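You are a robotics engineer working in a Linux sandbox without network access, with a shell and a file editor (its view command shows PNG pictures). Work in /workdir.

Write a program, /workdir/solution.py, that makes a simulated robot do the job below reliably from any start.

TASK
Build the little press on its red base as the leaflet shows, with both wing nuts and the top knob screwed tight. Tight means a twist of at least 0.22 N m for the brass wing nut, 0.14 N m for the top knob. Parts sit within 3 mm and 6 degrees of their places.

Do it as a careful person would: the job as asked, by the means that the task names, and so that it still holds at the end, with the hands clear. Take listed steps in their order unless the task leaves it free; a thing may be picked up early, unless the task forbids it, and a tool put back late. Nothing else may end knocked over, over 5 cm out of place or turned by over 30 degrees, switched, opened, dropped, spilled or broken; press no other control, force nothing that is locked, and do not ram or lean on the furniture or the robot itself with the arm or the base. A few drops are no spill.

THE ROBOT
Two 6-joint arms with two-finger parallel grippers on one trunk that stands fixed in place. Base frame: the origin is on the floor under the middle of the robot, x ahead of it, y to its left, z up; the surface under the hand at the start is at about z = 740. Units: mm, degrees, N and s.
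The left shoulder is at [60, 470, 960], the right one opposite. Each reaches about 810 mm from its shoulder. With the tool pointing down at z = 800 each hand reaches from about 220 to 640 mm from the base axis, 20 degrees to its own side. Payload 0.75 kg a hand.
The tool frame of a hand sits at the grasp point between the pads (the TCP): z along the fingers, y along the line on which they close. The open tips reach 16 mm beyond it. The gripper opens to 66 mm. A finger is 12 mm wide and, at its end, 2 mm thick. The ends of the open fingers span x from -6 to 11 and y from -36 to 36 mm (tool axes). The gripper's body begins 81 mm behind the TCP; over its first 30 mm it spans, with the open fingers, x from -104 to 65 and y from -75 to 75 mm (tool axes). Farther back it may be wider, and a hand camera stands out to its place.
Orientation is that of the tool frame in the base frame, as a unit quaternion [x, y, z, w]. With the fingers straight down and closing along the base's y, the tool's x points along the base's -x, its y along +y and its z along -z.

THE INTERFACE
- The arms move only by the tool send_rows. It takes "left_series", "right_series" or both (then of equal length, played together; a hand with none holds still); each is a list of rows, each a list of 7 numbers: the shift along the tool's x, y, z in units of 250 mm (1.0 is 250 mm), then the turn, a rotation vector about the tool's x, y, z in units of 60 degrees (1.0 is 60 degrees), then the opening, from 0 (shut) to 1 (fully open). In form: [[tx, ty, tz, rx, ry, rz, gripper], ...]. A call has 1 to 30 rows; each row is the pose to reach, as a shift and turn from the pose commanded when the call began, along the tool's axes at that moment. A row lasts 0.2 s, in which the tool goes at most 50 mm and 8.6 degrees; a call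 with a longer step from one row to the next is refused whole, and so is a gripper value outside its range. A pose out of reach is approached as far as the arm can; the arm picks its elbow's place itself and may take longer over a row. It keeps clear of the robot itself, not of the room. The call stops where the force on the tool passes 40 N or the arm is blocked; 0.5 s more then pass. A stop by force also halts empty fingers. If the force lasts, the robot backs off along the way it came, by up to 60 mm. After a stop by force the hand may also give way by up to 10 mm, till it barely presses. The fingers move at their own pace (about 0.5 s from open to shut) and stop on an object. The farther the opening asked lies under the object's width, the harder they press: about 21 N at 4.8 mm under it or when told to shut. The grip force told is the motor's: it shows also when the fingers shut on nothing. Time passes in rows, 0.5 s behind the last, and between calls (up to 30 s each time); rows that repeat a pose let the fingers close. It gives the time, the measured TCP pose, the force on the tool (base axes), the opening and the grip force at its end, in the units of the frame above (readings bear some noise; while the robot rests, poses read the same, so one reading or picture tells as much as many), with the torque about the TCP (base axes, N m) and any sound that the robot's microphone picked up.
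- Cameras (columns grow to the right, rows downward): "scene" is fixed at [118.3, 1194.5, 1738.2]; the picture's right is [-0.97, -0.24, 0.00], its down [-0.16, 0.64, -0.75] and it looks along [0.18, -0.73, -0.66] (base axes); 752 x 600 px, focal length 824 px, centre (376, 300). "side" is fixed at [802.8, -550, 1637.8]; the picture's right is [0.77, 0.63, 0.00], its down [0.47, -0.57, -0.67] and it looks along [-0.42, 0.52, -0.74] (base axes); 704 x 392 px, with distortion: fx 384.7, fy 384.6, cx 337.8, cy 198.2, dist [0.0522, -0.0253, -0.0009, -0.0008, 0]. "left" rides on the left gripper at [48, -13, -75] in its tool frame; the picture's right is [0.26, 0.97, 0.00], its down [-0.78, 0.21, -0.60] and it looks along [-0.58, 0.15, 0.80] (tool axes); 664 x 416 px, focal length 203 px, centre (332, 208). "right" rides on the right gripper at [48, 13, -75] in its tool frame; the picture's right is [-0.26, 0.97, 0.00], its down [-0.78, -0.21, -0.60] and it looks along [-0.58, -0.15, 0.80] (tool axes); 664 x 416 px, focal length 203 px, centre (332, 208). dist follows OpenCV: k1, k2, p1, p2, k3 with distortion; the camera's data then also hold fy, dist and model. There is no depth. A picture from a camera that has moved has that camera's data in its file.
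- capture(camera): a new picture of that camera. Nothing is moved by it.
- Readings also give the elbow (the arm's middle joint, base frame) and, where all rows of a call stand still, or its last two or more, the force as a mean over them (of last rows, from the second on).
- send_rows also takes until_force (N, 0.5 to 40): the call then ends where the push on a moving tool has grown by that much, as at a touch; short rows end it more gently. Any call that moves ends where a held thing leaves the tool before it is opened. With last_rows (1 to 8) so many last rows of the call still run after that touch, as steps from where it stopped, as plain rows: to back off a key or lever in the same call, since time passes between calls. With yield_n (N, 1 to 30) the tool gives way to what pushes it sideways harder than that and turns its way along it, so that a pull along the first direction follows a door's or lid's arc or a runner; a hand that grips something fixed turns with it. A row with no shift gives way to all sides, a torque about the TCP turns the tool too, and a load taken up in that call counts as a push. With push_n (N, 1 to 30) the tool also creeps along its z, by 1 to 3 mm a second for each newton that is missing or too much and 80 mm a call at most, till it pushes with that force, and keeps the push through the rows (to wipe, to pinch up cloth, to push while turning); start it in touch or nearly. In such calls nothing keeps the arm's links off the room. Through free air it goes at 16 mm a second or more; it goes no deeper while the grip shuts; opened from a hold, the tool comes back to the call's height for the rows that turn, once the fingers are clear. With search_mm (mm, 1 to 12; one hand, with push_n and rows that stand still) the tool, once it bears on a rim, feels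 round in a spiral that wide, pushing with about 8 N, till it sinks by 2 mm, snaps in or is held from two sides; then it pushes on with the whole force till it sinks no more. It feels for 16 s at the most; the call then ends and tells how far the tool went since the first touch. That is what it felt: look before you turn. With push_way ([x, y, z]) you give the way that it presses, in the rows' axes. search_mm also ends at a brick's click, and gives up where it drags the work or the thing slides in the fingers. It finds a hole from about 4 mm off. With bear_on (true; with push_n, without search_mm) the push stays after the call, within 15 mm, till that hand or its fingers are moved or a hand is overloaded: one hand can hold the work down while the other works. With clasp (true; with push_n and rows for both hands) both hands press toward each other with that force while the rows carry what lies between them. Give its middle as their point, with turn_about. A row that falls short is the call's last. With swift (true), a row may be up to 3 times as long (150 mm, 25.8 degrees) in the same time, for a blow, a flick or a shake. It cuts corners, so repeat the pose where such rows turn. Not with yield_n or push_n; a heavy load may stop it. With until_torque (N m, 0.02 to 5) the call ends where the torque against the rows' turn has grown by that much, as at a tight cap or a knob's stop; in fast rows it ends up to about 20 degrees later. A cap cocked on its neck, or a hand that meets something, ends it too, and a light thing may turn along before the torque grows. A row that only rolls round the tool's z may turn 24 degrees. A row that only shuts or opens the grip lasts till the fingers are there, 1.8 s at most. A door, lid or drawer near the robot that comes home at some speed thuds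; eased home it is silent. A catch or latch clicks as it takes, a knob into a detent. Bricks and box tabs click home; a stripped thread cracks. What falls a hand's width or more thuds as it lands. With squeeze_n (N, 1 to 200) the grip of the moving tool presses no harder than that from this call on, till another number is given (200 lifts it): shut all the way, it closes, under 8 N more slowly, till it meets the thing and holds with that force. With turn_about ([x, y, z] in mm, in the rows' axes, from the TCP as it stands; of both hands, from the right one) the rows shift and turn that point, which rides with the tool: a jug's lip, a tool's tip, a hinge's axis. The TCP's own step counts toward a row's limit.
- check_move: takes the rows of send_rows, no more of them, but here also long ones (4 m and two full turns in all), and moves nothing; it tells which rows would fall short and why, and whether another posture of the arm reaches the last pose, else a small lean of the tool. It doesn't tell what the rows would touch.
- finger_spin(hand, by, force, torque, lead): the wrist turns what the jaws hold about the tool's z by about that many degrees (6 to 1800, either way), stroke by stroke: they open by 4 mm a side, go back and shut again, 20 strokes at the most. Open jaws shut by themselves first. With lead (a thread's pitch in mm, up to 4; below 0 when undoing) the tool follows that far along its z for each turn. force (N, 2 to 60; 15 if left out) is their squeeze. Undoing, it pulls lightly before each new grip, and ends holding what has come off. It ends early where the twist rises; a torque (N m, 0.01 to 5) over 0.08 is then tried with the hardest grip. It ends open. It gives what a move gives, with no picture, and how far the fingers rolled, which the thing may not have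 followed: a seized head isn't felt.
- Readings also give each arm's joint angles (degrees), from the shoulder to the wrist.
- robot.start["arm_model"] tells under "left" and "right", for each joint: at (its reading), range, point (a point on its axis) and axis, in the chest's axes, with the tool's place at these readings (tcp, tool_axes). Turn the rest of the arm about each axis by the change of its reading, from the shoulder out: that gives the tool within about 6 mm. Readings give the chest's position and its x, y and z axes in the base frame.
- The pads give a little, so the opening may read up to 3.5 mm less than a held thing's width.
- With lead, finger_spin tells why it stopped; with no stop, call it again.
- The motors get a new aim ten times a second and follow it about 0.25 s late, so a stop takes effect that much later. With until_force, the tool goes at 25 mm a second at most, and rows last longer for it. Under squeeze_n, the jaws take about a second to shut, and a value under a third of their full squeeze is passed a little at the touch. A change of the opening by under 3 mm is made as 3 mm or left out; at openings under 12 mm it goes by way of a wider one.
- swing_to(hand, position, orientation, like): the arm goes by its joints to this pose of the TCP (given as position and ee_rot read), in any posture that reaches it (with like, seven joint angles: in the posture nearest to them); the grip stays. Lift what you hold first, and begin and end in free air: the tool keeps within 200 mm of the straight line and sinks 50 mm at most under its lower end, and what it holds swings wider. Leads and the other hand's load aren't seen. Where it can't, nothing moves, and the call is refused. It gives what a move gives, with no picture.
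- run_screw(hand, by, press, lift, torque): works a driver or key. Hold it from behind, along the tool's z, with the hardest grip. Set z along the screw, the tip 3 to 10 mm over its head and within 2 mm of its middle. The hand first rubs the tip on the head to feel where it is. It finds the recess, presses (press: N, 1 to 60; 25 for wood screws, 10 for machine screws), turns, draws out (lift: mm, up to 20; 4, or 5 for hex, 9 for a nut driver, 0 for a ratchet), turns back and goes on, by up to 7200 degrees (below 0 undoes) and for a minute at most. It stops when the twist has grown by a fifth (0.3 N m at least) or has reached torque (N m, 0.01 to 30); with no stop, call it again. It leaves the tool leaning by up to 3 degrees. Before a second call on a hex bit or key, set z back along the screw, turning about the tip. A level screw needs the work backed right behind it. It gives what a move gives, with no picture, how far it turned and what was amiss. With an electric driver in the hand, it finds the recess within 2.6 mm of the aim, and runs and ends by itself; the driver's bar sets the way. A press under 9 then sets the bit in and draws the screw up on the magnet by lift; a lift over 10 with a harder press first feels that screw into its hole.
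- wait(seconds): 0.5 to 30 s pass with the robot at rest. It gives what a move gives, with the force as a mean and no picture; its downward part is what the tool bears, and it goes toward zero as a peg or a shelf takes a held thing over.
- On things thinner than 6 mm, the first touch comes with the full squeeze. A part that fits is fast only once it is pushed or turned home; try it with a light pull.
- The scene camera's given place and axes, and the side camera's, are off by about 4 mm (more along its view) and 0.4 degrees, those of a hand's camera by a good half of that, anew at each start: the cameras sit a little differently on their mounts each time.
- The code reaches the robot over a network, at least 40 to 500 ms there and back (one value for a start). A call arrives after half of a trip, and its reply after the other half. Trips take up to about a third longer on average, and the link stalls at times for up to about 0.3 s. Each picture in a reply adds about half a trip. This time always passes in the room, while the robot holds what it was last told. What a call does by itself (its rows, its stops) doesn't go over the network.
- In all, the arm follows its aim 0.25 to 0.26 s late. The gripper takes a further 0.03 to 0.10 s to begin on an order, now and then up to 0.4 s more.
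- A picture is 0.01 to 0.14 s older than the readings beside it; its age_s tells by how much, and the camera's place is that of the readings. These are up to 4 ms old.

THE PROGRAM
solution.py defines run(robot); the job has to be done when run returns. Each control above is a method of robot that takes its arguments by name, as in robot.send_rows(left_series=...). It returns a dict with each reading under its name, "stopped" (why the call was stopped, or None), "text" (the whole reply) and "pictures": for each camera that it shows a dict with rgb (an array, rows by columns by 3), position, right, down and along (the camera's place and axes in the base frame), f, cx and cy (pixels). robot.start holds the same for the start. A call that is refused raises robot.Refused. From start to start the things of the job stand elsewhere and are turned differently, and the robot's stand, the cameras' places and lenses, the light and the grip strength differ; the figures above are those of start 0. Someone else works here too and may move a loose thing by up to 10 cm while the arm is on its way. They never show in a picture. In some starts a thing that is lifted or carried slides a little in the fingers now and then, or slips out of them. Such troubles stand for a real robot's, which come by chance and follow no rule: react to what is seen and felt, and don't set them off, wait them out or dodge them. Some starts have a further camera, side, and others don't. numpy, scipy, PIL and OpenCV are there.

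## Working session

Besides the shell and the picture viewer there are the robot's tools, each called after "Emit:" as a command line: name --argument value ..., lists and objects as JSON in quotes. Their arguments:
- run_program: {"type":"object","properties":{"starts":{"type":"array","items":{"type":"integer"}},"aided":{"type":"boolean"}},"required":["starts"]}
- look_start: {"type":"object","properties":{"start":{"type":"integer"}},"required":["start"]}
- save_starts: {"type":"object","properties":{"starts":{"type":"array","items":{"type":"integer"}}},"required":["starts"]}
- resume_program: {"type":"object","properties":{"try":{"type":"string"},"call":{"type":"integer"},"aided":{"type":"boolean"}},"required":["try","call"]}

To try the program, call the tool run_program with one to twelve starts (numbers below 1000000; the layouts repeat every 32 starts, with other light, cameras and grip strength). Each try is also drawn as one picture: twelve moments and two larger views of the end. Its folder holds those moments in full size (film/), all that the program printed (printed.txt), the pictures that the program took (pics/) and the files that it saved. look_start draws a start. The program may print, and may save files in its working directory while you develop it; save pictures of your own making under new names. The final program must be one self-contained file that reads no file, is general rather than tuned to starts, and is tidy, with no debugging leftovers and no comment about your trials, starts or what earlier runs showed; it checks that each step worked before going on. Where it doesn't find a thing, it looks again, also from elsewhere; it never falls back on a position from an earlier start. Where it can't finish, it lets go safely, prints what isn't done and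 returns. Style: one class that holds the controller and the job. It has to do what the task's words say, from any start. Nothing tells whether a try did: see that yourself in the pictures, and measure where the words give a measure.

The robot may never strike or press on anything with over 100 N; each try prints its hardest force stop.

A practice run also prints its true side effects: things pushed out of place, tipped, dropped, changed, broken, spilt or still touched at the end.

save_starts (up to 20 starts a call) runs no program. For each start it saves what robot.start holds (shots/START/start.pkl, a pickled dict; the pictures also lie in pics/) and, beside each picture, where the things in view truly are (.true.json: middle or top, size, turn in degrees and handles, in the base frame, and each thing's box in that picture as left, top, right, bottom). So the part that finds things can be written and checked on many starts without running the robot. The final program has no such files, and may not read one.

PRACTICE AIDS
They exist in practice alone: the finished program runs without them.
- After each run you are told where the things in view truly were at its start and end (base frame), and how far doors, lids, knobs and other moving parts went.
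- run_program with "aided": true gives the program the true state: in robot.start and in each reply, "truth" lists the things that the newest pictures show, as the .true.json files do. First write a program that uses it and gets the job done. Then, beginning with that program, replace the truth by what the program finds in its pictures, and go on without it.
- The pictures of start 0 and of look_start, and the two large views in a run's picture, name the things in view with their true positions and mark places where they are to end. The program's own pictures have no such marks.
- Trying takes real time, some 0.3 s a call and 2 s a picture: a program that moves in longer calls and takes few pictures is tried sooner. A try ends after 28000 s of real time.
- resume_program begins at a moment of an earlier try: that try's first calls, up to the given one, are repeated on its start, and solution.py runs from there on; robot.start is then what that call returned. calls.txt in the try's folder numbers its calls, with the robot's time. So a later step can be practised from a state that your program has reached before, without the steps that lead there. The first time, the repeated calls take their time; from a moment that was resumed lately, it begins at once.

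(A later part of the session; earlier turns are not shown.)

View /workdir/view/a.png

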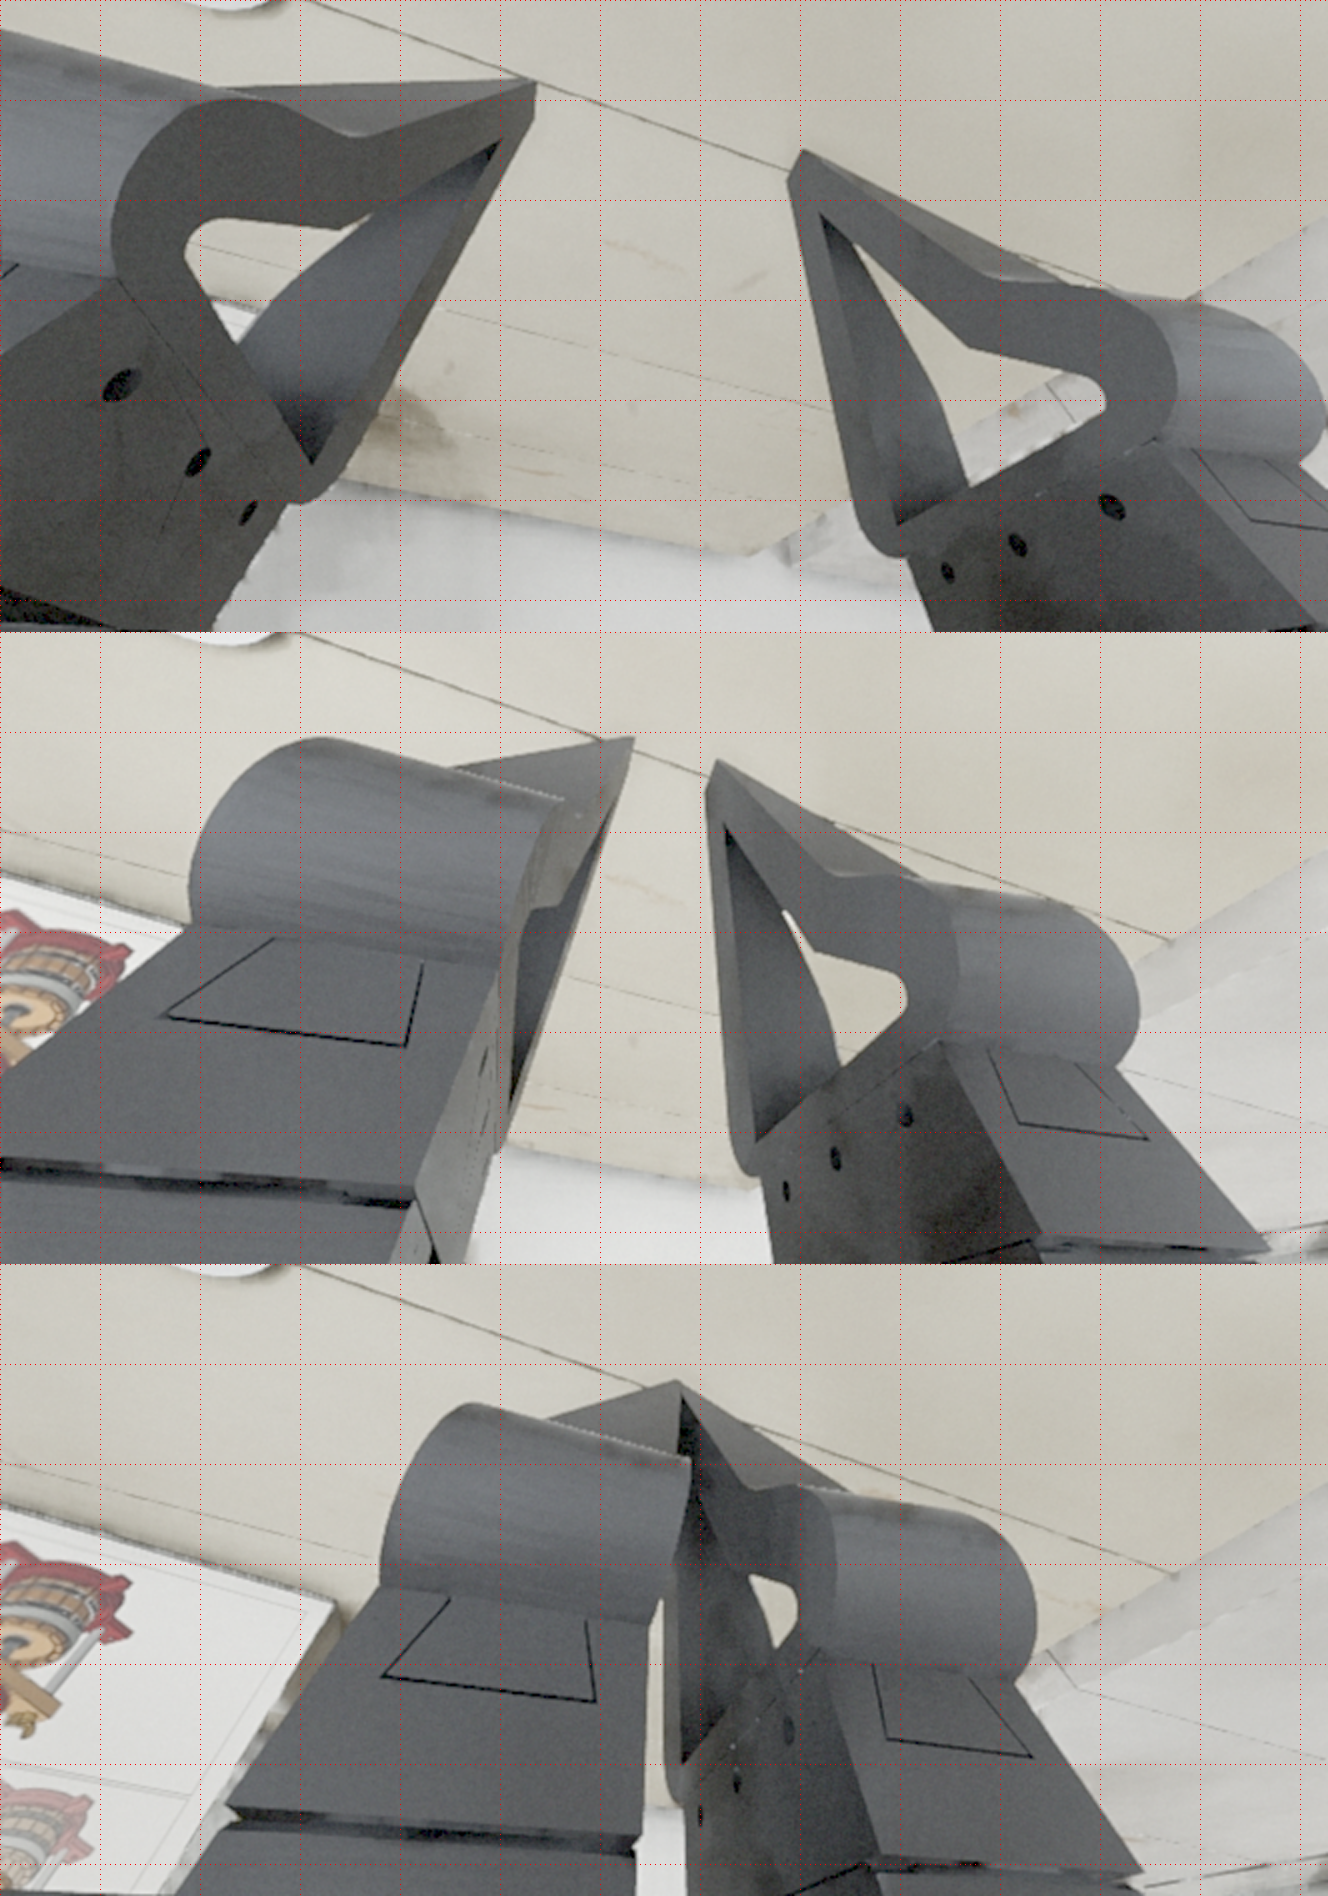

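```bash
cd /workdir; ls; wc -l dev/*.py
```

```text
dev
pics
runs
shots
solution.py
start0
view
   29 dev/common.py
   51 dev/e1.py
   52 dev/errfit.py
   99 dev/geo.py
   66 dev/joint.py
   86 dev/kin.py
   32 dev/lib0.py
   12 dev/t1.py
   26 dev/t2.py
   10 dev/t3.py
   25 dev/t4.py
   13 dev/t5.py
    8 dev/t6.py
    9 dev/t7.py
  147 dev/vis.py
  665 total
```

```bash
cd /workdir; cat dev/common.py dev/kin.py
```

```text
import pickle, json, glob, cv2, numpy as np
def load(i): return pickle.load(open(f'/workdir/shots/{i}/start.pkl','rb'))
def truth(i):
    T={}
    for f in glob.glob(f'/workdir/shots/{i}/pics/*.true.json'):
        for t in json.load(open(f))['things']:
            T[(t['name'],tuple(t['centre']))]=t
    return [T[k] for k in sorted(T)]
def proj(c,P):
    P=np.asarray(P,float)-c['position']
    x=P@c['right'];y=P@c['down'];z=P@c['along']
    x=x/z;y=y/z
    if 'dist' in c:
        k1,k2,p1,p2,k3=c['dist'];r2=x*x+y*y
        d=1+k1*r2+k2*r2*r2+k3*r2**3
        x,y=x*d+2*p1*x*y+p2*(r2+2*x*x),y*d+p1*(r2+2*y*y)+2*p2*x*y
    return np.stack([c['f']*x+c['cx'],c.get('fy',c['f'])*y+c['cy']],-1)
def ortho(c,x0,x1,y0,y1,z,res):
    xs=np.arange(x1,x0,-res);ys=np.arange(y1,y0,-res)
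    X,Y=np.meshgrid(xs,ys,indexing='ij')
    uv=proj(c,np.stack([X,Y,np.full_like(X,z,dtype=float)],-1)).astype(np.float32)
    return cv2.remap(c['rgb'],uv[...,0],uv[...,1],cv2.INTER_CUBIC)
def sheet(ims,cols,path,scale=1):
    ims=[cv2.resize(i,None,fx=scale,fy=scale,interpolation=cv2.INTER_CUBIC) if scale!=1 else i for i in ims]
    h=max(i.shape[0] for i in ims);w=max(i.shape[1] for i in ims)
    ims=[cv2.copyMakeBorder(np.ascontiguousarray(i),0,h-i.shape[0],0,w-i.shape[1],cv2.BORDER_CONSTANT) for i in ims]
    while len(ims)%cols: ims.append(np.zeros_like(ims[0]))
    cv2.imwrite('/workdir/view/'+path,np.vstack([np.hstack(ims[i:i+cols]) for i in range(0,len(ims),cols)])[...,::-1])
def gam(im,g=0.7): return (255*(im/255.)**g).astype(np.uint8)
import pickle, time
import numpy as np, cv2
from scipy.spatial.transform import Rotation as Rot
DOWN=np.diag([-1.,1,-1])
def rot(axis,deg): return Rot.from_rotvec(np.radians(deg)*np.asarray(axis,float)/np.linalg.norm(axis)).as_matrix()
def Rz(d):
    c,s=np.cos(np.radians(d)),np.sin(np.radians(d)); return np.array([[c,-s,0],[s,c,0],[0,0,1.]])
def Ry(d):
    c,s=np.cos(np.radians(d)),np.sin(np.radians(d)); return np.array([[c,0,s],[0,1,0],[-s,0,c]])
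def Rx(d):
    c,s=np.cos(np.radians(d)),np.sin(np.radians(d)); return np.array([[1,0,0],[0,c,-s],[0,s,c]])
L1,L2,L3,KINK=np.hypot(300,60),300.,200.,np.degrees(np.arctan2(60,300))
SH={'left':np.array([60,470,960.]),'right':np.array([60,-470,960.])}
SG={'left':-1,'right':1}
def canon(h,q7):
    q=np.array(q7)[[0,1,3,4,5,6]]; return q*np.array([SG[h],1,1,SG[h],1,SG[h]])
def fk(h,q):
    A=Rz(q[0]); F=A@Ry(q[1]+q[2]); R=F@Rz(q[3])@Ry(q[4])@Rz(q[5])
    return SH[h]+(A@Ry(q[1]+KINK))[:,2]*L1+F[:,2]*L2+R[:,2]*L3,R
def ik(h,p,R):
    w=p-R[:,2]*L3-SH[h]; az=np.degrees(np.arctan2(w[1],w[0])); r=np.hypot(w[0],w[1]); D=np.linalg.norm(w)
    if D>L1+L2: return None
    el=np.degrees(np.arctan2(r,w[2])); a=np.degrees(np.arccos((L1**2+D*D-L2**2)/(2*L1*D))); b=np.degrees(np.arccos((L2**2+D*D-L1**2)/(2*L2*D)))
    q2=el-a-KINK; th=el+b
    W=(Rz(az)@Ry(th)).T@R
    q5=np.degrees(np.arctan2(W[1,2],W[0,2])); q6=np.degrees(np.arccos(np.clip(W[2,2],-1,1))); q7=np.degrees(np.arctan2(W[2,1],-W[2,0]))
    return np.array([az,q2,th-q2,q5,q6,q7])
def ok(h,p,R,maxd=600):
    q=ik(h,p,R)
    return q is not None and np.linalg.norm(p-R[:,2]*L3-SH[h])<maxd and -100<q[1]<68 and q[2]<170 and abs(q[3])<120 and 12<q[4]<122 and abs(q[5])<170
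class Dev:
    def __init__(s,robot):
        s.r=robot; s.last=robot.start; s.log=[]; s.moves=[]
        s.cmd={h:s.meas(h) for h in('left','right')}
        s.grip={h:min(1.,s.last[h+'_finger_gap']/65.8) for h in('left','right')}
    def meas(s,h): return np.array(s.last[h+'_position']),Rot.from_quat(s.last[h+'_ee_rot']).as_matrix()
    def play(s,h,poses,hold=0,quiet=False,**kw):
        while poses:
            part,poses=poses[:30-hold],poses[30-hold:]
            p0,R0=s.cmd[h]
            rows=[[*(R0.T@(p-p0)/250),*(Rot.from_matrix(R0.T@R).as_rotvec(degrees=True)/60),s.grip[h]] for p,R in part]
            rows+=[rows[-1]]*hold
            s.last=s.r.send_rows(**{h+'_series':[[float(v) for v in r] for r in rows]},**kw)
            s.cmd[h]=part[-1]
            if s.last['stopped']: break
        pm,Rm=s.meas(h)
        s.moves.append((h,s.cmd[h],{k:v for k,v in s.last.items() if k not in('pictures','text')}))
        if not quiet: print(h,'cmd',s.cmd[h][0].round(1),'err',(pm-s.cmd[h][0]).round(1),Rot.from_matrix(Rm@s.cmd[h][1].T).as_rotvec(degrees=True).round(1),'F',s.last[h+'_contact_force'],'gap',s.last[h+'_finger_gap'],'t',s.last['time_s'],s.last['stopped'])
        return s.last
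    def line(s,h,p,R=None,grip=None,step=40,astep=7.5,**kw):
        p=np.array(p,float); p0,R0=s.cmd[h]
        if R is None: R=R0
        if grip is not None: s.grip[h]=grip
        w=Rot.from_matrix(R0.T@R).as_rotvec(degrees=True)
        n=int(max(1,np.ceil(np.linalg.norm(p-p0)/step),np.ceil(np.linalg.norm(w)/astep)))
        return s.play(h,[(p0+(p-p0)*k/n,R0@Rot.from_rotvec(w*k/n,degrees=True).as_matrix()) for k in range(1,n+1)],**kw)
    def path(s,h,way):
        qs=[ik(h,*s.cmd[h])]+[ik(h,*w) for w in way]; out=[]
        for a,b in zip(qs,qs[1:]):
            for n in range(1,200):
                P=[fk(h,a+(b-a)*k/n) for k in range(n+1)]
                if all(np.linalg.norm(u[0]-v[0])<45 and Rot.from_matrix(u[1].T@v[1]).magnitude()<np.radians(8.2) for u,v in zip(P,P[1:])): break
            out+=P[1:]
        return out
    def raised(s,h,p,R,z):
        p=np.array([p[0],p[1],max(z,p[2])])
        d=SH[h]-p; d[2]=0; d/=np.linalg.norm(d)
        for k in range(60):
            if ok(h,p+d*3*k,R): return p+d*3*k,R
        return p,R
    def go(s,h,p,R,z=None,hold=1,**kw):
        p=np.array(p,float)
        if not ok(h,p,R): print('UNREACHABLE',h,p,ik(h,p,R)); return None
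        way=[(p,R)]
        if z: way=[s.raised(h,*s.cmd[h],z),s.raised(h,p,R,z)]+way
        return s.play(h,s.path(h,way),hold=hold,**kw)
    def snap(s,cam,tag=''):
        r=s.r.capture(camera=cam)
        r={**s.last,**r}; r['tag']=tag; r['cam']=cam; r['cmd']=dict(s.cmd); s.log.append(r); return r
    def view(s,h,target,dist,yaw,tilt,tag,z=None,side=0):
        R=Rz(yaw)@Rx(side)@Ry(-tilt)@DOWN
        c=np.array([48,-13 if h=='left' else 13,-75.])
        v=np.array([-0.36,0.10 if h=='left' else -0.10,0.93])
        if s.go(h,np.array(target)-R@(c+v*dist),R,z=z): s.snap(h,tag)
    def save(s):
        pickle.dump(s.log,open('log.pkl','wb')); pickle.dump(s.moves,open('moves.pkl','wb'))
```

```bash
cd /workdir; cat dev/vis.py
```

```text
import numpy as np, cv2
from scipy.spatial import ConvexHull
from scipy.spatial.transform import Rotation as Rot
from kin import Rx,Ry,Rz
def pose(p=(0,0,0),R=np.eye(3)):
    T=np.eye(4);T[:3,:3]=R;T[:3,3]=p;return T
def inv(T): return pose(-T[:3,:3].T@T[:3,3],T[:3,:3].T)
def app(T,P): return np.asarray(P,float)@T[:3,:3].T+T[:3,3]
def twist(x): return pose(x[:3],Rot.from_rotvec(x[3:],degrees=True).as_matrix())
def untwist(T): return np.r_[T[:3,3],Rot.from_matrix(T[:3,:3]).as_rotvec(degrees=True)]
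TABLE,RED,DEEP,WOOD,BRASS,BLACK,STEEL,FINGER=range(8)
PAINT=np.array([[1,1,1],[.85,.28,.33],[.36,.07,.09],[1.05,.74,.55],[.9,.66,.18],[.25,.27,.32],[1,1,1.15],[.3,.3,.36]])
OPP=np.array([[.4,.45,.15],[1.3,-1.3,0],[.7,.7,-1.4]],np.float32)
def ring(r,z,n=24,phase=0,at=(0,0)):
    a=np.radians(phase+np.arange(n)*360/n); return np.c_[at[0]+r*np.cos(a),at[1]+r*np.sin(a),np.full(n,float(z))]
def lathe(profile,n=24,phase=0,at=(0,0)): return np.vstack([ring(r,z,n,phase,at) for r,z in profile])
def box(x0,x1,y0,y1,z0,z1): return np.array([[x,y,z] for x in(x0,x1) for y in(y0,y1) for z in(z0,z1)],float)
def arc(section,a0,a1,n):
    s=np.array(section,float); a=np.radians(np.linspace(a0,a1,n+1))
    cut=[np.c_[s[:,0]*np.cos(t),s[:,0]*np.sin(t),s[:,1]] for t in a]
    return [np.vstack(p) for p in zip(cut,cut[1:])]
def rect(r0,r1,z0,z1): return [(r0,z0),(r1,z0),(r1,z1),(r0,z1)]
class Shape:
    def __init__(s,pieces,step=2.5):
        planes,first,paint,smp,off=[],[],[],[],0
        s.verts=np.vstack([p[0] for p in pieces])
        for k,(v,*mat) in enumerate(pieces):
            hull=ConvexHull(v); eq=hull.equations
            same=(np.abs(eq[:,None]-eq[None])*[1,1,1,.02]).max(2)<2e-3
            rep,face=np.unique(same.argmax(1),return_inverse=True)
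            n0=len(planes); first.append(n0); planes+=list(eq[rep])
            paint+=[mat[0] if e[2]>.5 else mat[-1] for e in eq[rep]]
            for a,nb in enumerate(hull.neighbors):
                for c,b in enumerate(nb):
                    if a<b and face[a]!=face[b]:
                        i,j=np.delete(hull.simplices[a],c); m=max(1,round(np.linalg.norm(v[i]-v[j])/step))
                        smp+=[(off+i,off+j,(t+.5)/m,n0+face[a],n0+face[b],k) for t in range(m)]
            off+=len(v)
        s.planes=np.array(planes,np.float32); s.first=np.array(first); s.paint=np.array(paint)
        s.owner=np.repeat(np.arange(len(first)),np.diff(first+[len(planes)]))
        smp=np.array(smp); s.i,s.j,s.fa,s.fb,s.piece=smp[:,[0,1,3,4,5]].astype(int).T; s.t=smp[:,2:3]
        s.points=s.place(s.verts); s.along=s.verts[s.j]-s.verts[s.i]; s.along/=np.linalg.norm(s.along,axis=1)[:,None]
        s.sharp=(s.planes[s.fa,:3]*s.planes[s.fb,:3]).sum(1)<.88
    def place(s,v): return v[s.i]*(1-s.t)+v[s.j]*s.t
    def cast(s,eye,rays):
        gap=(s.planes[:,:3]@eye+s.planes[:,3]).astype(np.float32)[:,None]
        depth=np.full(len(rays),np.inf); face=np.zeros(len(rays),int)
        for k in range(0,len(rays),2000):
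            den=s.planes[:,:3]@rays[k:k+2000].T.astype(np.float32); den[den==0]=1e-9
            t=-gap/den; tin=np.where(den<0,t,-np.inf)
            a=np.maximum.reduceat(tin,s.first); b=np.minimum.reduceat(np.where(den>0,t,np.inf),s.first)
            a[(a>b)|(a<0)]=np.inf; pc=a.argmin(0)
            depth[k:k+2000]=a.min(0); face[k:k+2000]=np.where(s.owner[:,None]==pc,tin,-np.inf).argmax(0)
        return depth,face
class View:
    def __init__(s,pic):
        rgb=pic['rgb']; s.f=pic['f']; s.c=np.array([pic['cx']-.5,pic['cy']-.5])
        if 'dist' in pic:
            K=lambda fy:np.array([[s.f,0,s.c[0]],[0,fy,s.c[1]],[0,0,1]])
            rgb=cv2.undistort(rgb,K(pic['fy']),np.array(pic['dist']),None,K(s.f))
        s.rgb=rgb; s.size=np.array(rgb.shape[1::-1])
        s.T=pose(pic['position'],Rot.from_matrix(np.array([pic['right'],pic['down'],pic['along']]).T).as_matrix())
        s.blocked=np.zeros(rgb.shape[:2],bool)
        X,Y=np.meshgrid(np.arange(260,640,8.),np.arange(-600,600,8.)); P=app(inv(s.T),np.c_[X.ravel(),Y.ravel(),np.full(X.size,740.)])
        u=s.project(P[P[:,2]>20]); u=u[s.inside(u)].astype(int); px=rgb[u[:,1],u[:,0]].astype(float)
        px=px[(px.min(1)>55)&(px.min(1)>.6*px.max(1))]
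        s.white=np.median(px,0) if len(px)>10 else np.array([150,148,132.])
        s.img=(rgb/s.white).astype(np.float32)@OPP.T
    def project(s,P): return P[...,:2]/P[...,2:]*s.f+s.c
    def rays(s,u): return np.c_[(u-s.c)/s.f,np.ones(len(u))]
    def inside(s,u,m=2): return ((u>=m)&(u<s.size-1-m)).all(-1)
    def sample(s,u,img=None):
        u=u.astype(np.float32); return cv2.remap(s.img if img is None else img,u[...,0],u[...,1],cv2.INTER_CUBIC,borderMode=cv2.BORDER_REPLICATE)
def trace(view,scene,u):
    """scene: list of (shape, pose in camera). returns depth, paint, normal, object index, piece"""
    rays=view.rays(u); n=len(u)
    depth=np.full(n,np.inf); paint=np.zeros(n,int); normal=np.zeros((n,3)); obj=np.full(n,-1); piece=np.full(n,-1)
    for k,(sh,T) in enumerate(scene):
        P=app(T,sh.verts); idx=np.arange(n)
        if P[:,2].min()>5:
            q=view.project(P); idx=idx[((u>=q.min(0))&(u<=q.max(0))).all(1)]
        d,f=sh.cast(inv(T)[:3,3],rays[idx]@T[:3,:3]); hit=d<depth[idx]; idx,f=idx[hit],f[hit]
        depth[idx]=d[hit]; paint[idx]=sh.paint[f]; normal[idx]=sh.planes[f,:3]@T[:3,:3].T; obj[idx]=k; piece[idx]=sh.owner[f]
    return depth,paint,normal,obj,piece
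def outline(view,sh,T,others=(),most=900):
    eye=inv(T)[:3,3]; front=sh.planes[:,:3]@eye+sh.planes[:,3]>0
    a,b=front[sh.fa],front[sh.fb]; idx=np.flatnonzero((a!=b)|(a&b&sh.sharp))
    P=app(T,sh.points[idx]); keep=P[:,2]>15; idx,P=idx[keep],P[keep]
    u=view.project(P); keep=view.inside(u); idx,P,u=idx[keep],P[keep],u[keep]
    keep=~view.blocked[u[:,1].round().astype(int),u[:,0].round().astype(int)]; idx,P,u=idx[keep],P[keep],u[keep]
    if len(idx)>most*3:
        keep=np.linspace(0,len(idx)-1,most*3).astype(int); idx,P,u=idx[keep],P[keep],u[keep]
    t=view.project(P+.1*sh.along[idx]@T[:3,:3].T)-u; ln=np.linalg.norm(t,axis=1); n=np.c_[t[:,1],-t[:,0]]/(ln[:,None]+1e-12)
    m=len(idx); d,p,nr,o,pc=trace(view,[(sh,T),*others],np.vstack([u-.5*n,u+.5*n]))
    own=(o==0)&(pc==np.tile(sh.piece[idx],2)); z=P[:,2]; slack=1+z*2.5/view.f
    keep=(own[:m]|own[m:])&(np.minimum(d[:m],d[m:])>z-slack)&(ln>.03*view.f/z)
    with np.errstate(invalid='ignore'):
        keep&=(p[:m]!=p[m:])|((nr[:m]*nr[m:]).sum(1)<.85)|(np.abs(d[:m]-d[m:])>slack+2)
    keep&=(p[:m]!=DEEP)|(p[m:]!=DEEP)
    e=(PAINT[p[m:]]-PAINT[p[:m]])@OPP.T; e[(p[:m]==STEEL)|(p[m:]==STEEL)]=0
    e/=np.linalg.norm(e,axis=1)[:,None]+1e-9
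    w=np.where(p[:m]!=p[m:],1,.4)*np.minimum(1,ln*10*z/view.f)
    return idx[keep],u[keep],n[keep],e[keep],w[keep]
def find_edges(view,u,n,e,reach):
    s=np.arange(-reach-1,reach+1.01,.5); t=np.c_[-n[:,1],n[:,0]]
    prof=sum(view.sample(u[:,None]+n[:,None]*s[:,None]+t[:,None]*k) for k in(-1,0,1))/3
    g=prof[:,2:]-prof[:,:-2]; s=s[1:-1]; mag=np.linalg.norm(g,axis=2)
    sc=np.where(np.abs(e).sum(1)[:,None]>0,(g*e[:,None]).sum(2),mag)
    peak=(sc[:,1:-1]>=sc[:,2:])&(sc[:,1:-1]>sc[:,:-2])&(sc[:,1:-1]>.015)
    val=np.where(peak,np.sqrt(np.abs(sc[:,1:-1]))*np.exp(-.5*(s[1:-1]/(.7*reach))**2),0); k=val.argmax(1)+1; r=np.arange(len(u))
    a,b,c=sc[r,k-1],sc[r,k],sc[r,k+1]
    return s[k]+.25*np.clip((a-c)/np.minimum(a-2*b+c,-1e-9),-1,1),np.where(val.max(1)>0,b**2/(b**2+.06**2),0)
def jac(view,P,n,centre):
    g=np.c_[n,-(n*P[:,:2]).sum(1)/P[:,2]]*(view.f/P[:,2:])
    return np.c_[g,np.cross(P-centre,g)*np.pi/180]
def nudge(T,x,centre): return pose(centre)@twist(x)@pose(-centre)@T
def refine(view,sh,T,others=(),reaches=(6,4,3,2,2),prior=(20,20,20,10,10,10)):
    for k,reach in enumerate(reaches):
        idx,u,n,e,w=outline(view,sh,T,others)
        if len(idx)<8: return T,0,0
        d,q=find_edges(view,u,n,e,reach); P=app(T,sh.points[idx]); c=T[:3,3].copy(); J=jac(view,P,n,c); x=np.zeros(6)
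        for it in range(6):
            r=d-J@x; W=w*q/(1+(r/(.25*reach))**2)**2
            x=np.linalg.solve(J.T@(J*W[:,None])+np.diag(1/np.square(prior)),J.T@(W*d))
        T=nudge(T,x,c)
    r=d-J@x
    return T,(w*q*np.exp(-.5*(r/.7)**2)).sum()/w.sum(),J.T@(J*W[:,None])
def shift_search(view,sh,T,span,others=()):
    idx,u,n,e,w=outline(view,sh,T,others)
    if len(idx)<8: return T,0
    k=np.linspace(0,len(idx)-1,min(300,len(idx))).astype(int); u,n,e,w=u[k],n[k],e[k],w[k]
    if not hasattr(view,'gx'):
        b=cv2.GaussianBlur(view.img,(0,0),1.); view.gx=cv2.Sobel(b,-1,1,0)/8; view.gy=cv2.Sobel(b,-1,0,1)/8
    g=np.arange(-span,span+.1,1.5); D=np.stack(np.meshgrid(g,g),-1).reshape(-1,2); U=(u[None]+D[:,None]).astype(np.float32)
    G=cv2.remap(view.gx,U,None,cv2.INTER_NEAREST)*n[:,:1]+cv2.remap(view.gy,U,None,cv2.INTER_NEAREST)*n[:,1:]
    sc=np.where(np.abs(e).sum(1)>0,(G*e).sum(2),.5*np.linalg.norm(G,axis=2)); sc=(np.tanh(sc/.08)*w).sum(1)/w.sum()
    b=sc.argmax(); u0=u.mean(0)[None]; a,c=view.rays(u0)[0],view.rays(u0+D[b])[0]
    return pose(R=Rot.align_vectors([c],[a])[0].as_matrix())@T,sc[b]
def overlay(view,items,others=(),scale=3,crop=None,pad=12,g=.7):
    pts=[outline(view,sh,T,[o for o in items if o[1] is not T]+list(others),most=3000)[1] for sh,T in items]; u=np.vstack(pts)
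    if crop is None: crop=np.r_[np.maximum(u.min(0)-pad,0),np.minimum(u.max(0)+pad,view.size)].astype(int) if len(u) else (0,0,*view.size)
    im=(255*(view.rgb[crop[1]:crop[3],crop[0]:crop[2]]/255.)**g).astype(np.uint8)
    if scale>20: scale=scale/max(im.shape[:2])
    im=cv2.resize(im,None,fx=scale,fy=scale,interpolation=cv2.INTER_CUBIC)
    for k,p in enumerate(pts):
        for q in (p-crop[:2]+.5)*scale-.5: cv2.circle(im,(int(q[0]*4),int(q[1]*4)),4,[(0,255,0),(0,255,255),(0,90,255),(255,0,255)][k%4],-1,cv2.LINE_AA,2)
    return im
```

```bash
cd /workdir; cat dev/geo.py dev/errfit.py
```

```text
from vis import *
from common import *
from scipy.sparse import lil_matrix
def bundle(make,par,free,obs,rounds=(3,2,2,1.5,1.5),verbose=True,step=2.5):
    """obs: list of [view,T,others]; refines par[free] and poses"""
    for reach in rounds:
        sh=Shape(make(par),step); dP=[]
        for k in free:
            q=dict(par); q[k]+=.01; dP.append((sh.place(np.vstack([p[0] for p in make(q)]))-sh.points)/.01)
        dP=np.array(dP); data=[]
        for v,T,oth in obs:
            idx,u,n,e,w=outline(v,sh,T,oth,most=2000); d,q=find_edges(v,u,n,e,reach); J=jac(v,app(T,sh.points[idx]),n,T[:3,3])
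            data.append((d,w*q,J,np.einsum('knj,nj->nk',dP[:,idx]@T[:3,:3].T,J[:,:3])))
        m=len(free); N=m+6*len(obs); x=np.zeros(N)
        for it in range(8):
            H=np.diag(np.r_[np.full(m,1/2.**2),np.full(N-m,1/10**2)]); g=np.zeros(N)
            for i,(d,w,J,G) in enumerate(data):
                ix=np.r_[np.arange(m),m+6*i+np.arange(6)]; A=np.c_[G,J]; r=d-A@x[ix]; W=w/(1+(r/(.3*reach))**2)**2
                H[np.ix_(ix,ix)]+=A.T@(A*W[:,None]); g[ix]+=A.T@(W*d)
            x=np.linalg.solve(H,g)
        for k,dx in zip(free,x): par[k]=round(float(par[k]+dx),2)
        for i,o in enumerate(obs): o[1]=nudge(o[1],x[m+6*i:m+6*i+6],o[1][:3,3].copy())
    sd=np.sqrt(np.diag(np.linalg.inv(H))[:m])
    if verbose: print(' '.join('%s=%.2f(%.2f)'%(k,par[k],s) for k,s in zip(free,sd)))
    return Shape(make(par),step)
FING=None
def darkmask(v):
    m=(v.img[...,0]<.5)&(np.abs(v.img[...,1])<.07)&(v.img[...,2]<.03)
    m=cv2.morphologyEx(m.astype(np.uint8),cv2.MORPH_OPEN,np.ones((3,3)))
    n,lab=cv2.connectedComponents(m); keep=np.isin(lab,[l for l in (lab[400,60],lab[400,600]) if l>0])
    v.blocked=cv2.dilate(keep.astype(np.uint8),np.ones((7,7)))>0
def base(p):
    g=type('G',(),p); out=[(lathe([(g.rf,g.z0),(g.rf,g.zf)],32),DEEP)]
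    a=180/g.n
    out+=[(v,RED,DEEP) for v in arc(rect(g.ri,g.ro,g.zf,g.zr),-g.ra,g.ra,16)]
    for k in range(5):
        out+=[(v,RED,DEEP) for v in arc(rect(g.a0,g.a1,g.zf,g.za),72*k-g.aa,72*k+g.aa,6)]
        out+=[(v,RED,DEEP) for v in arc(rect(g.b0,g.b1,g.zf,g.zb),72*k-g.ab,72*k+g.ab,6)]
    for s in(-1,1):
        out.append((box(-g.ew,g.ew,s*65,s*g.el,0,g.eh),RED,DEEP))
        out.append((lathe([(g.pr,g.eh),(g.pr,g.ph)],16,0,(0,s*g.py)),STEEL))
        out.append((lathe([(g.sr,g.ph),(g.sr,g.sh-2),(g.sr-1.5,g.sh)],16,0,(0,s*g.py)),STEEL))
        out.append((box(-g.sl,-g.ri+1,s*g.s0,s*g.s1,g.zf,g.sz),RED,DEEP))
    out.append((box(-g.sl,-g.ri+1,-g.s1,g.s1,g.sb,g.zf),DEEP))
    return out
BP=dict(n=16,ro=73,ri=69,z0=0,zf=16,zr=27,a0=41,a1=44,za=22,aa=26,b0=54,b1=58,zb=22,ab=26,ew=16,el=120,eh=10,pr=7,py=88,ph=140,sr=4,sh=175,sl=95,s0=9,s1=12,sz=23,sb=12)

def stave(p):
    g=type('G',(),p); out=[]
    for a in(-g.da,0,g.da):
        sec=[(g.r0,0),(g.r1,0),(g.r1,g.zc),(g.rc,80),(g.ri,80),(g.r0,g.zi)]
        out.append((np.array([[r,y,z] for r,z in sec for y in(-g.w,g.w)])@Rz(a).T,WOOD))
    for z0,z1 in((g.b0,g.b1),(g.b2,g.b3)):
        out+=[(v,BLACK) for v in arc(rect(g.r1-1,g.rb,z0,z1),-g.ba,g.ba,8)]
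    return [(v-[49,0,0],*m) for v,*m in out]
SP=dict(da=24,r0=45,r1=53,zc=72,rc=49,ri=45.5,zi=78,w=9.3,b0=16,b1=26,b2=48,b3=58,rb=56,ba=32)
def beam(p):
    g=type('G',(),p)
    out=[(lathe([(g.dr,0),(g.dr,g.dh)],32),WOOD),(box(-g.l,g.l,-g.w,g.w,g.z0,g.z1),WOOD),(lathe([(g.cr,g.dh),(g.cr,g.ch)],20),BLACK),
         (lathe([(g.sr,g.ch),(g.sr,g.k0)],16),STEEL),(lathe([(g.nr,g.z1),(g.nr,g.nh)],20),BRASS),(lathe([(g.kr,g.k0),(g.kr,g.k1)],20),STEEL),
         (box(-g.q,g.q,-g.q,g.q,g.k1,g.q1),STEEL),(lathe([(g.tr,g.q1),(g.tr,g.t1)],12),STEEL)]
    out+=[(lathe([(g.hr,g.z1-1),(g.hr,g.z1+.05)],16,0,(s*g.hx,0)),BLACK) for s in(-1,1)]
    return out
MP=dict(dr=43,dh=12,l=105,w=15,z0=52,z1=72,cr=12,ch=20,sr=6,k0=88,k1=91,nr=12,nh=76,kr=9,q=5,q1=104,tr=3,t1=115,hr=4.5,hx=86)
def wheel(p):
    g=type('G',(),p)
    out=[(v,RED) for v in arc([(g.ri,0),(g.ro,0),(g.ro,g.zo),(g.rt,g.h),(g.ri,g.h)],0,360,24)]
    for k in range(4):
        out+=[(box(g.q,g.hb,-g.hb,g.hb,0,g.hh)@Rz(90*k).T,RED),(box(g.hb,g.ri+1,-g.sw,g.sw,g.s0,g.s1)@Rz(90*k).T,RED)]
    return out
WP=dict(ri=35,ro=45,zo=9,rt=43,h=12,q=5.5,hb=11,hh=12,sw=3.5,s0=2,s1=9)
def nut(p):
    g=type('G',(),p)
    out=[(lathe([(g.r,0),(g.r1,g.h)],20),BRASS)]
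    w=[(g.x0,g.z0),(g.x1,g.z1),(g.x2,g.z2),(g.x3,g.z3),(g.x4,g.z4),(g.x5,g.z5),(g.x6,g.z6)]
    out+=[(np.array([[s*x,y,z] for x,z in w for y in(-g.t,g.t)]),BRASS) for s in(-1,1)]
    return out
NP=dict(r=9,r1=9,h=13,t=2,x0=8,z0=2,x1=16,z1=5,x2=21,z2=12,x3=21,z3=19,x4=18,z4=23,x5=13,z5=22,x6=8,z6=13)
def knob(p):
    g=type('G',(),p)
    return [(lathe([(g.r,g.z0),(g.r,22)],24),BLACK),(lathe([(g.s,0),(g.s,g.z0)],16),BRASS)]
KP=dict(r=13.6,z0=10,s=7)
def hoop(p):
    g=type('G',(),p)
    return [(v,STEEL) for v in arc([(g.rb,0),(g.ro,0),(g.ro,g.h),(g.ri,g.h)],0,360,40)]
HP=dict(ri=56,rb=56,ro=59.5,h=16)
def plate(p):
    g=type('G',(),p)
    return [(lathe([(g.r,0),(g.r,g.h)],40),STEEL),(lathe([(g.s,g.h),(g.s,g.z0)],16),STEEL),(lathe([(g.k,g.z0),(g.k,g.z1)],20),STEEL)]
PP=dict(r=40,h=2,s=4,z0=14,k=7,z1=27)
BP=dict(n=16,ro=75,ri=69.6,z0=0,zf=12,zr=24.4,a0=40.9,a1=44.7,za=17.5,aa=26.1,b0=55.2,b1=60.5,zb=19.7,ab=26.2,ew=15.8,el=120.5,eh=8,pr=6.9,py=88.2,ph=121.5,sr=3.3,sh=153,sl=97.4,s0=9.2,s1=12.4,sz=20.4,sb=7.4,rf=73.3,ra=172.5)
def logs(*names):
    return [r for n in names for r in pickle.load(open(f'/workdir/runs/{n}/log.pkl','rb'))]
def tpose(t):
    c=np.array(t['centre'],float); R=Rz(t['yaw'])
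    if 'nut' in t['name']:
        R=R@Rx(t['tilt']); return pose(c-R@[0,0,11.5],R)
    c[2]=t['foot_top_z'][0]
    return pose(c,R)
from joint import *
from kin import *
def mount(h):
    s=1 if h=='left' else -1
    return pose([47.6,-12.5*s,-75],Rot.from_matrix([[.2563*s,-.7756,-.5769],[.9666,.2056*s,.153*s],[0,-.5968,.8024]]).as_matrix())
def frames(h,q):
    A=Rz(q[0]); U=A@Ry(q[1]+KINK); F=A@Ry(q[1]+q[2]); G=F@Rz(q[3]); Hh=G@Ry(q[4]); R=Hh@Rz(q[5])
    S=SH[h]; E=S+U[:,2]*L1; W=E+F[:,2]*L2; P=W+R[:,2]*L3
    return [pose(S),pose(S,A),pose(S,U),pose(E,F),pose(W,G),pose(W,Hh),pose(P,R)]
def basis(h,q,C):
    """twists in the camera frame"""
    Fr=frames(h,q); out={}
    for k,F in enumerate(Fr):
        T=inv(C)@F
        for a in range(3):
            out[f't{k}{"xyz"[a]}']=np.r_[T[:3,a],0,0,0]
            out[f'r{k}{"xyz"[a]}']=np.r_[np.cross(T[:3,3],T[:3,a])*np.pi/180,T[:3,a]]
    S,E,W,P=Fr[0][:3,3],Fr[3][:3,3],Fr[4][:3,3],Fr[6][:3,3]
    ms=[(.8,(S+E)/2),(1.,(E+W)/2),(.9,W+(P-W)*.4)]
    def tq(i,o,ax): return sum(np.cross(p-o,[0,0,-9.81*m])@ax for m,p in ms[i:])/1000
    t2=tq(0,S,Fr[1][:3,1]);t3=tq(1,E,Fr[1][:3,1]);t4=tq(2,W,Fr[3][:3,2]);t5=tq(2,W,Fr[4][:3,1])
    out['g2']=out['r2y']*t2/5;out['g3']=out['r3y']*t3/3;out['g4']=out['r4z']*t4;out['g5']=out['r5y']*t5
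    out['s2']=out['r2y']*np.sign(t2);out['s4']=out['r4z']*np.tanh(t4*20);out['s5']=out['r5y']*np.tanh(t5*20)
    for i,n in enumerate(['r1z','r2y','r3y','r4z','r5y','r6z']):
        out[f'k{i+1}']=out[n]*q[i]/90
    return out
def solve(D,names,prior=5.):
    H=np.diag([1/prior**2]*len(names));g=np.zeros(len(names))
    for B,e,W in D:
        A=np.array([B[n] for n in names]).T; H+=A.T@W@A; g+=A.T@W@e
    x=np.linalg.solve(H,g); r=[e-np.array([B[n] for n in names]).T@x for B,e,W in D]
    return x,np.array([a@W@a for a,(B,e,W) in zip(r,D)]),r
def greedy(D,names,n):
    names=list(names)
    x,c,r=solve(D,names); print('start',np.log1p(c/6).mean().round(3),dict(zip(names,x.round(2).tolist())))
    for k in range(n):
        sc=sorted((np.log1p(solve(D,names+[a])[1]/6).mean(),a) for a in D[0][0] if a not in names); names.append(sc[0][1])
        x,c,r=solve(D,names); print([(round(float(a),3),b) for a,b in sc[:3]])
    print(dict(zip(names,x.round(2).tolist())))
    return names,x,c,r
if __name__=='__main__':
    V,Cs,objs,par=pickle.load(open('joint1.pkl','rb'))
    shapes={k:Shape(MAKE[k](par[k]),2) for k in MAKE}; DD={'left':[],'right':[]}
    for i,(v,C) in enumerate(zip(V,Cs)):
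        C2,q,H=fit_camera(v,C,objs,shapes,(2,)); h=v.r['cam']; Tr=v.T@inv(mount(h)); qq=ik(h,Tr[:3,3],Tr[:3,:3])
        if qq is None or q<.44 or v.r['tag']=='fingers': continue
        W=np.linalg.inv(np.linalg.inv(H)+np.diag([.3,.3,.3,.08,.08,.08])**2)
        DD[h].append((basis(h,qq,v.T),untwist(inv(v.T)@C2),W))
    pickle.dump(DD,open('err0.pkl','wb'))
    for h,D in DD.items():
        names,x,c,r=greedy(D,['r1z','r2y','r3y','r4z','r5y','r6z','t6x','t6y','t6z'],6)
        print(np.sqrt(np.median(np.square(r),0)).round(2),c.round(0))
```

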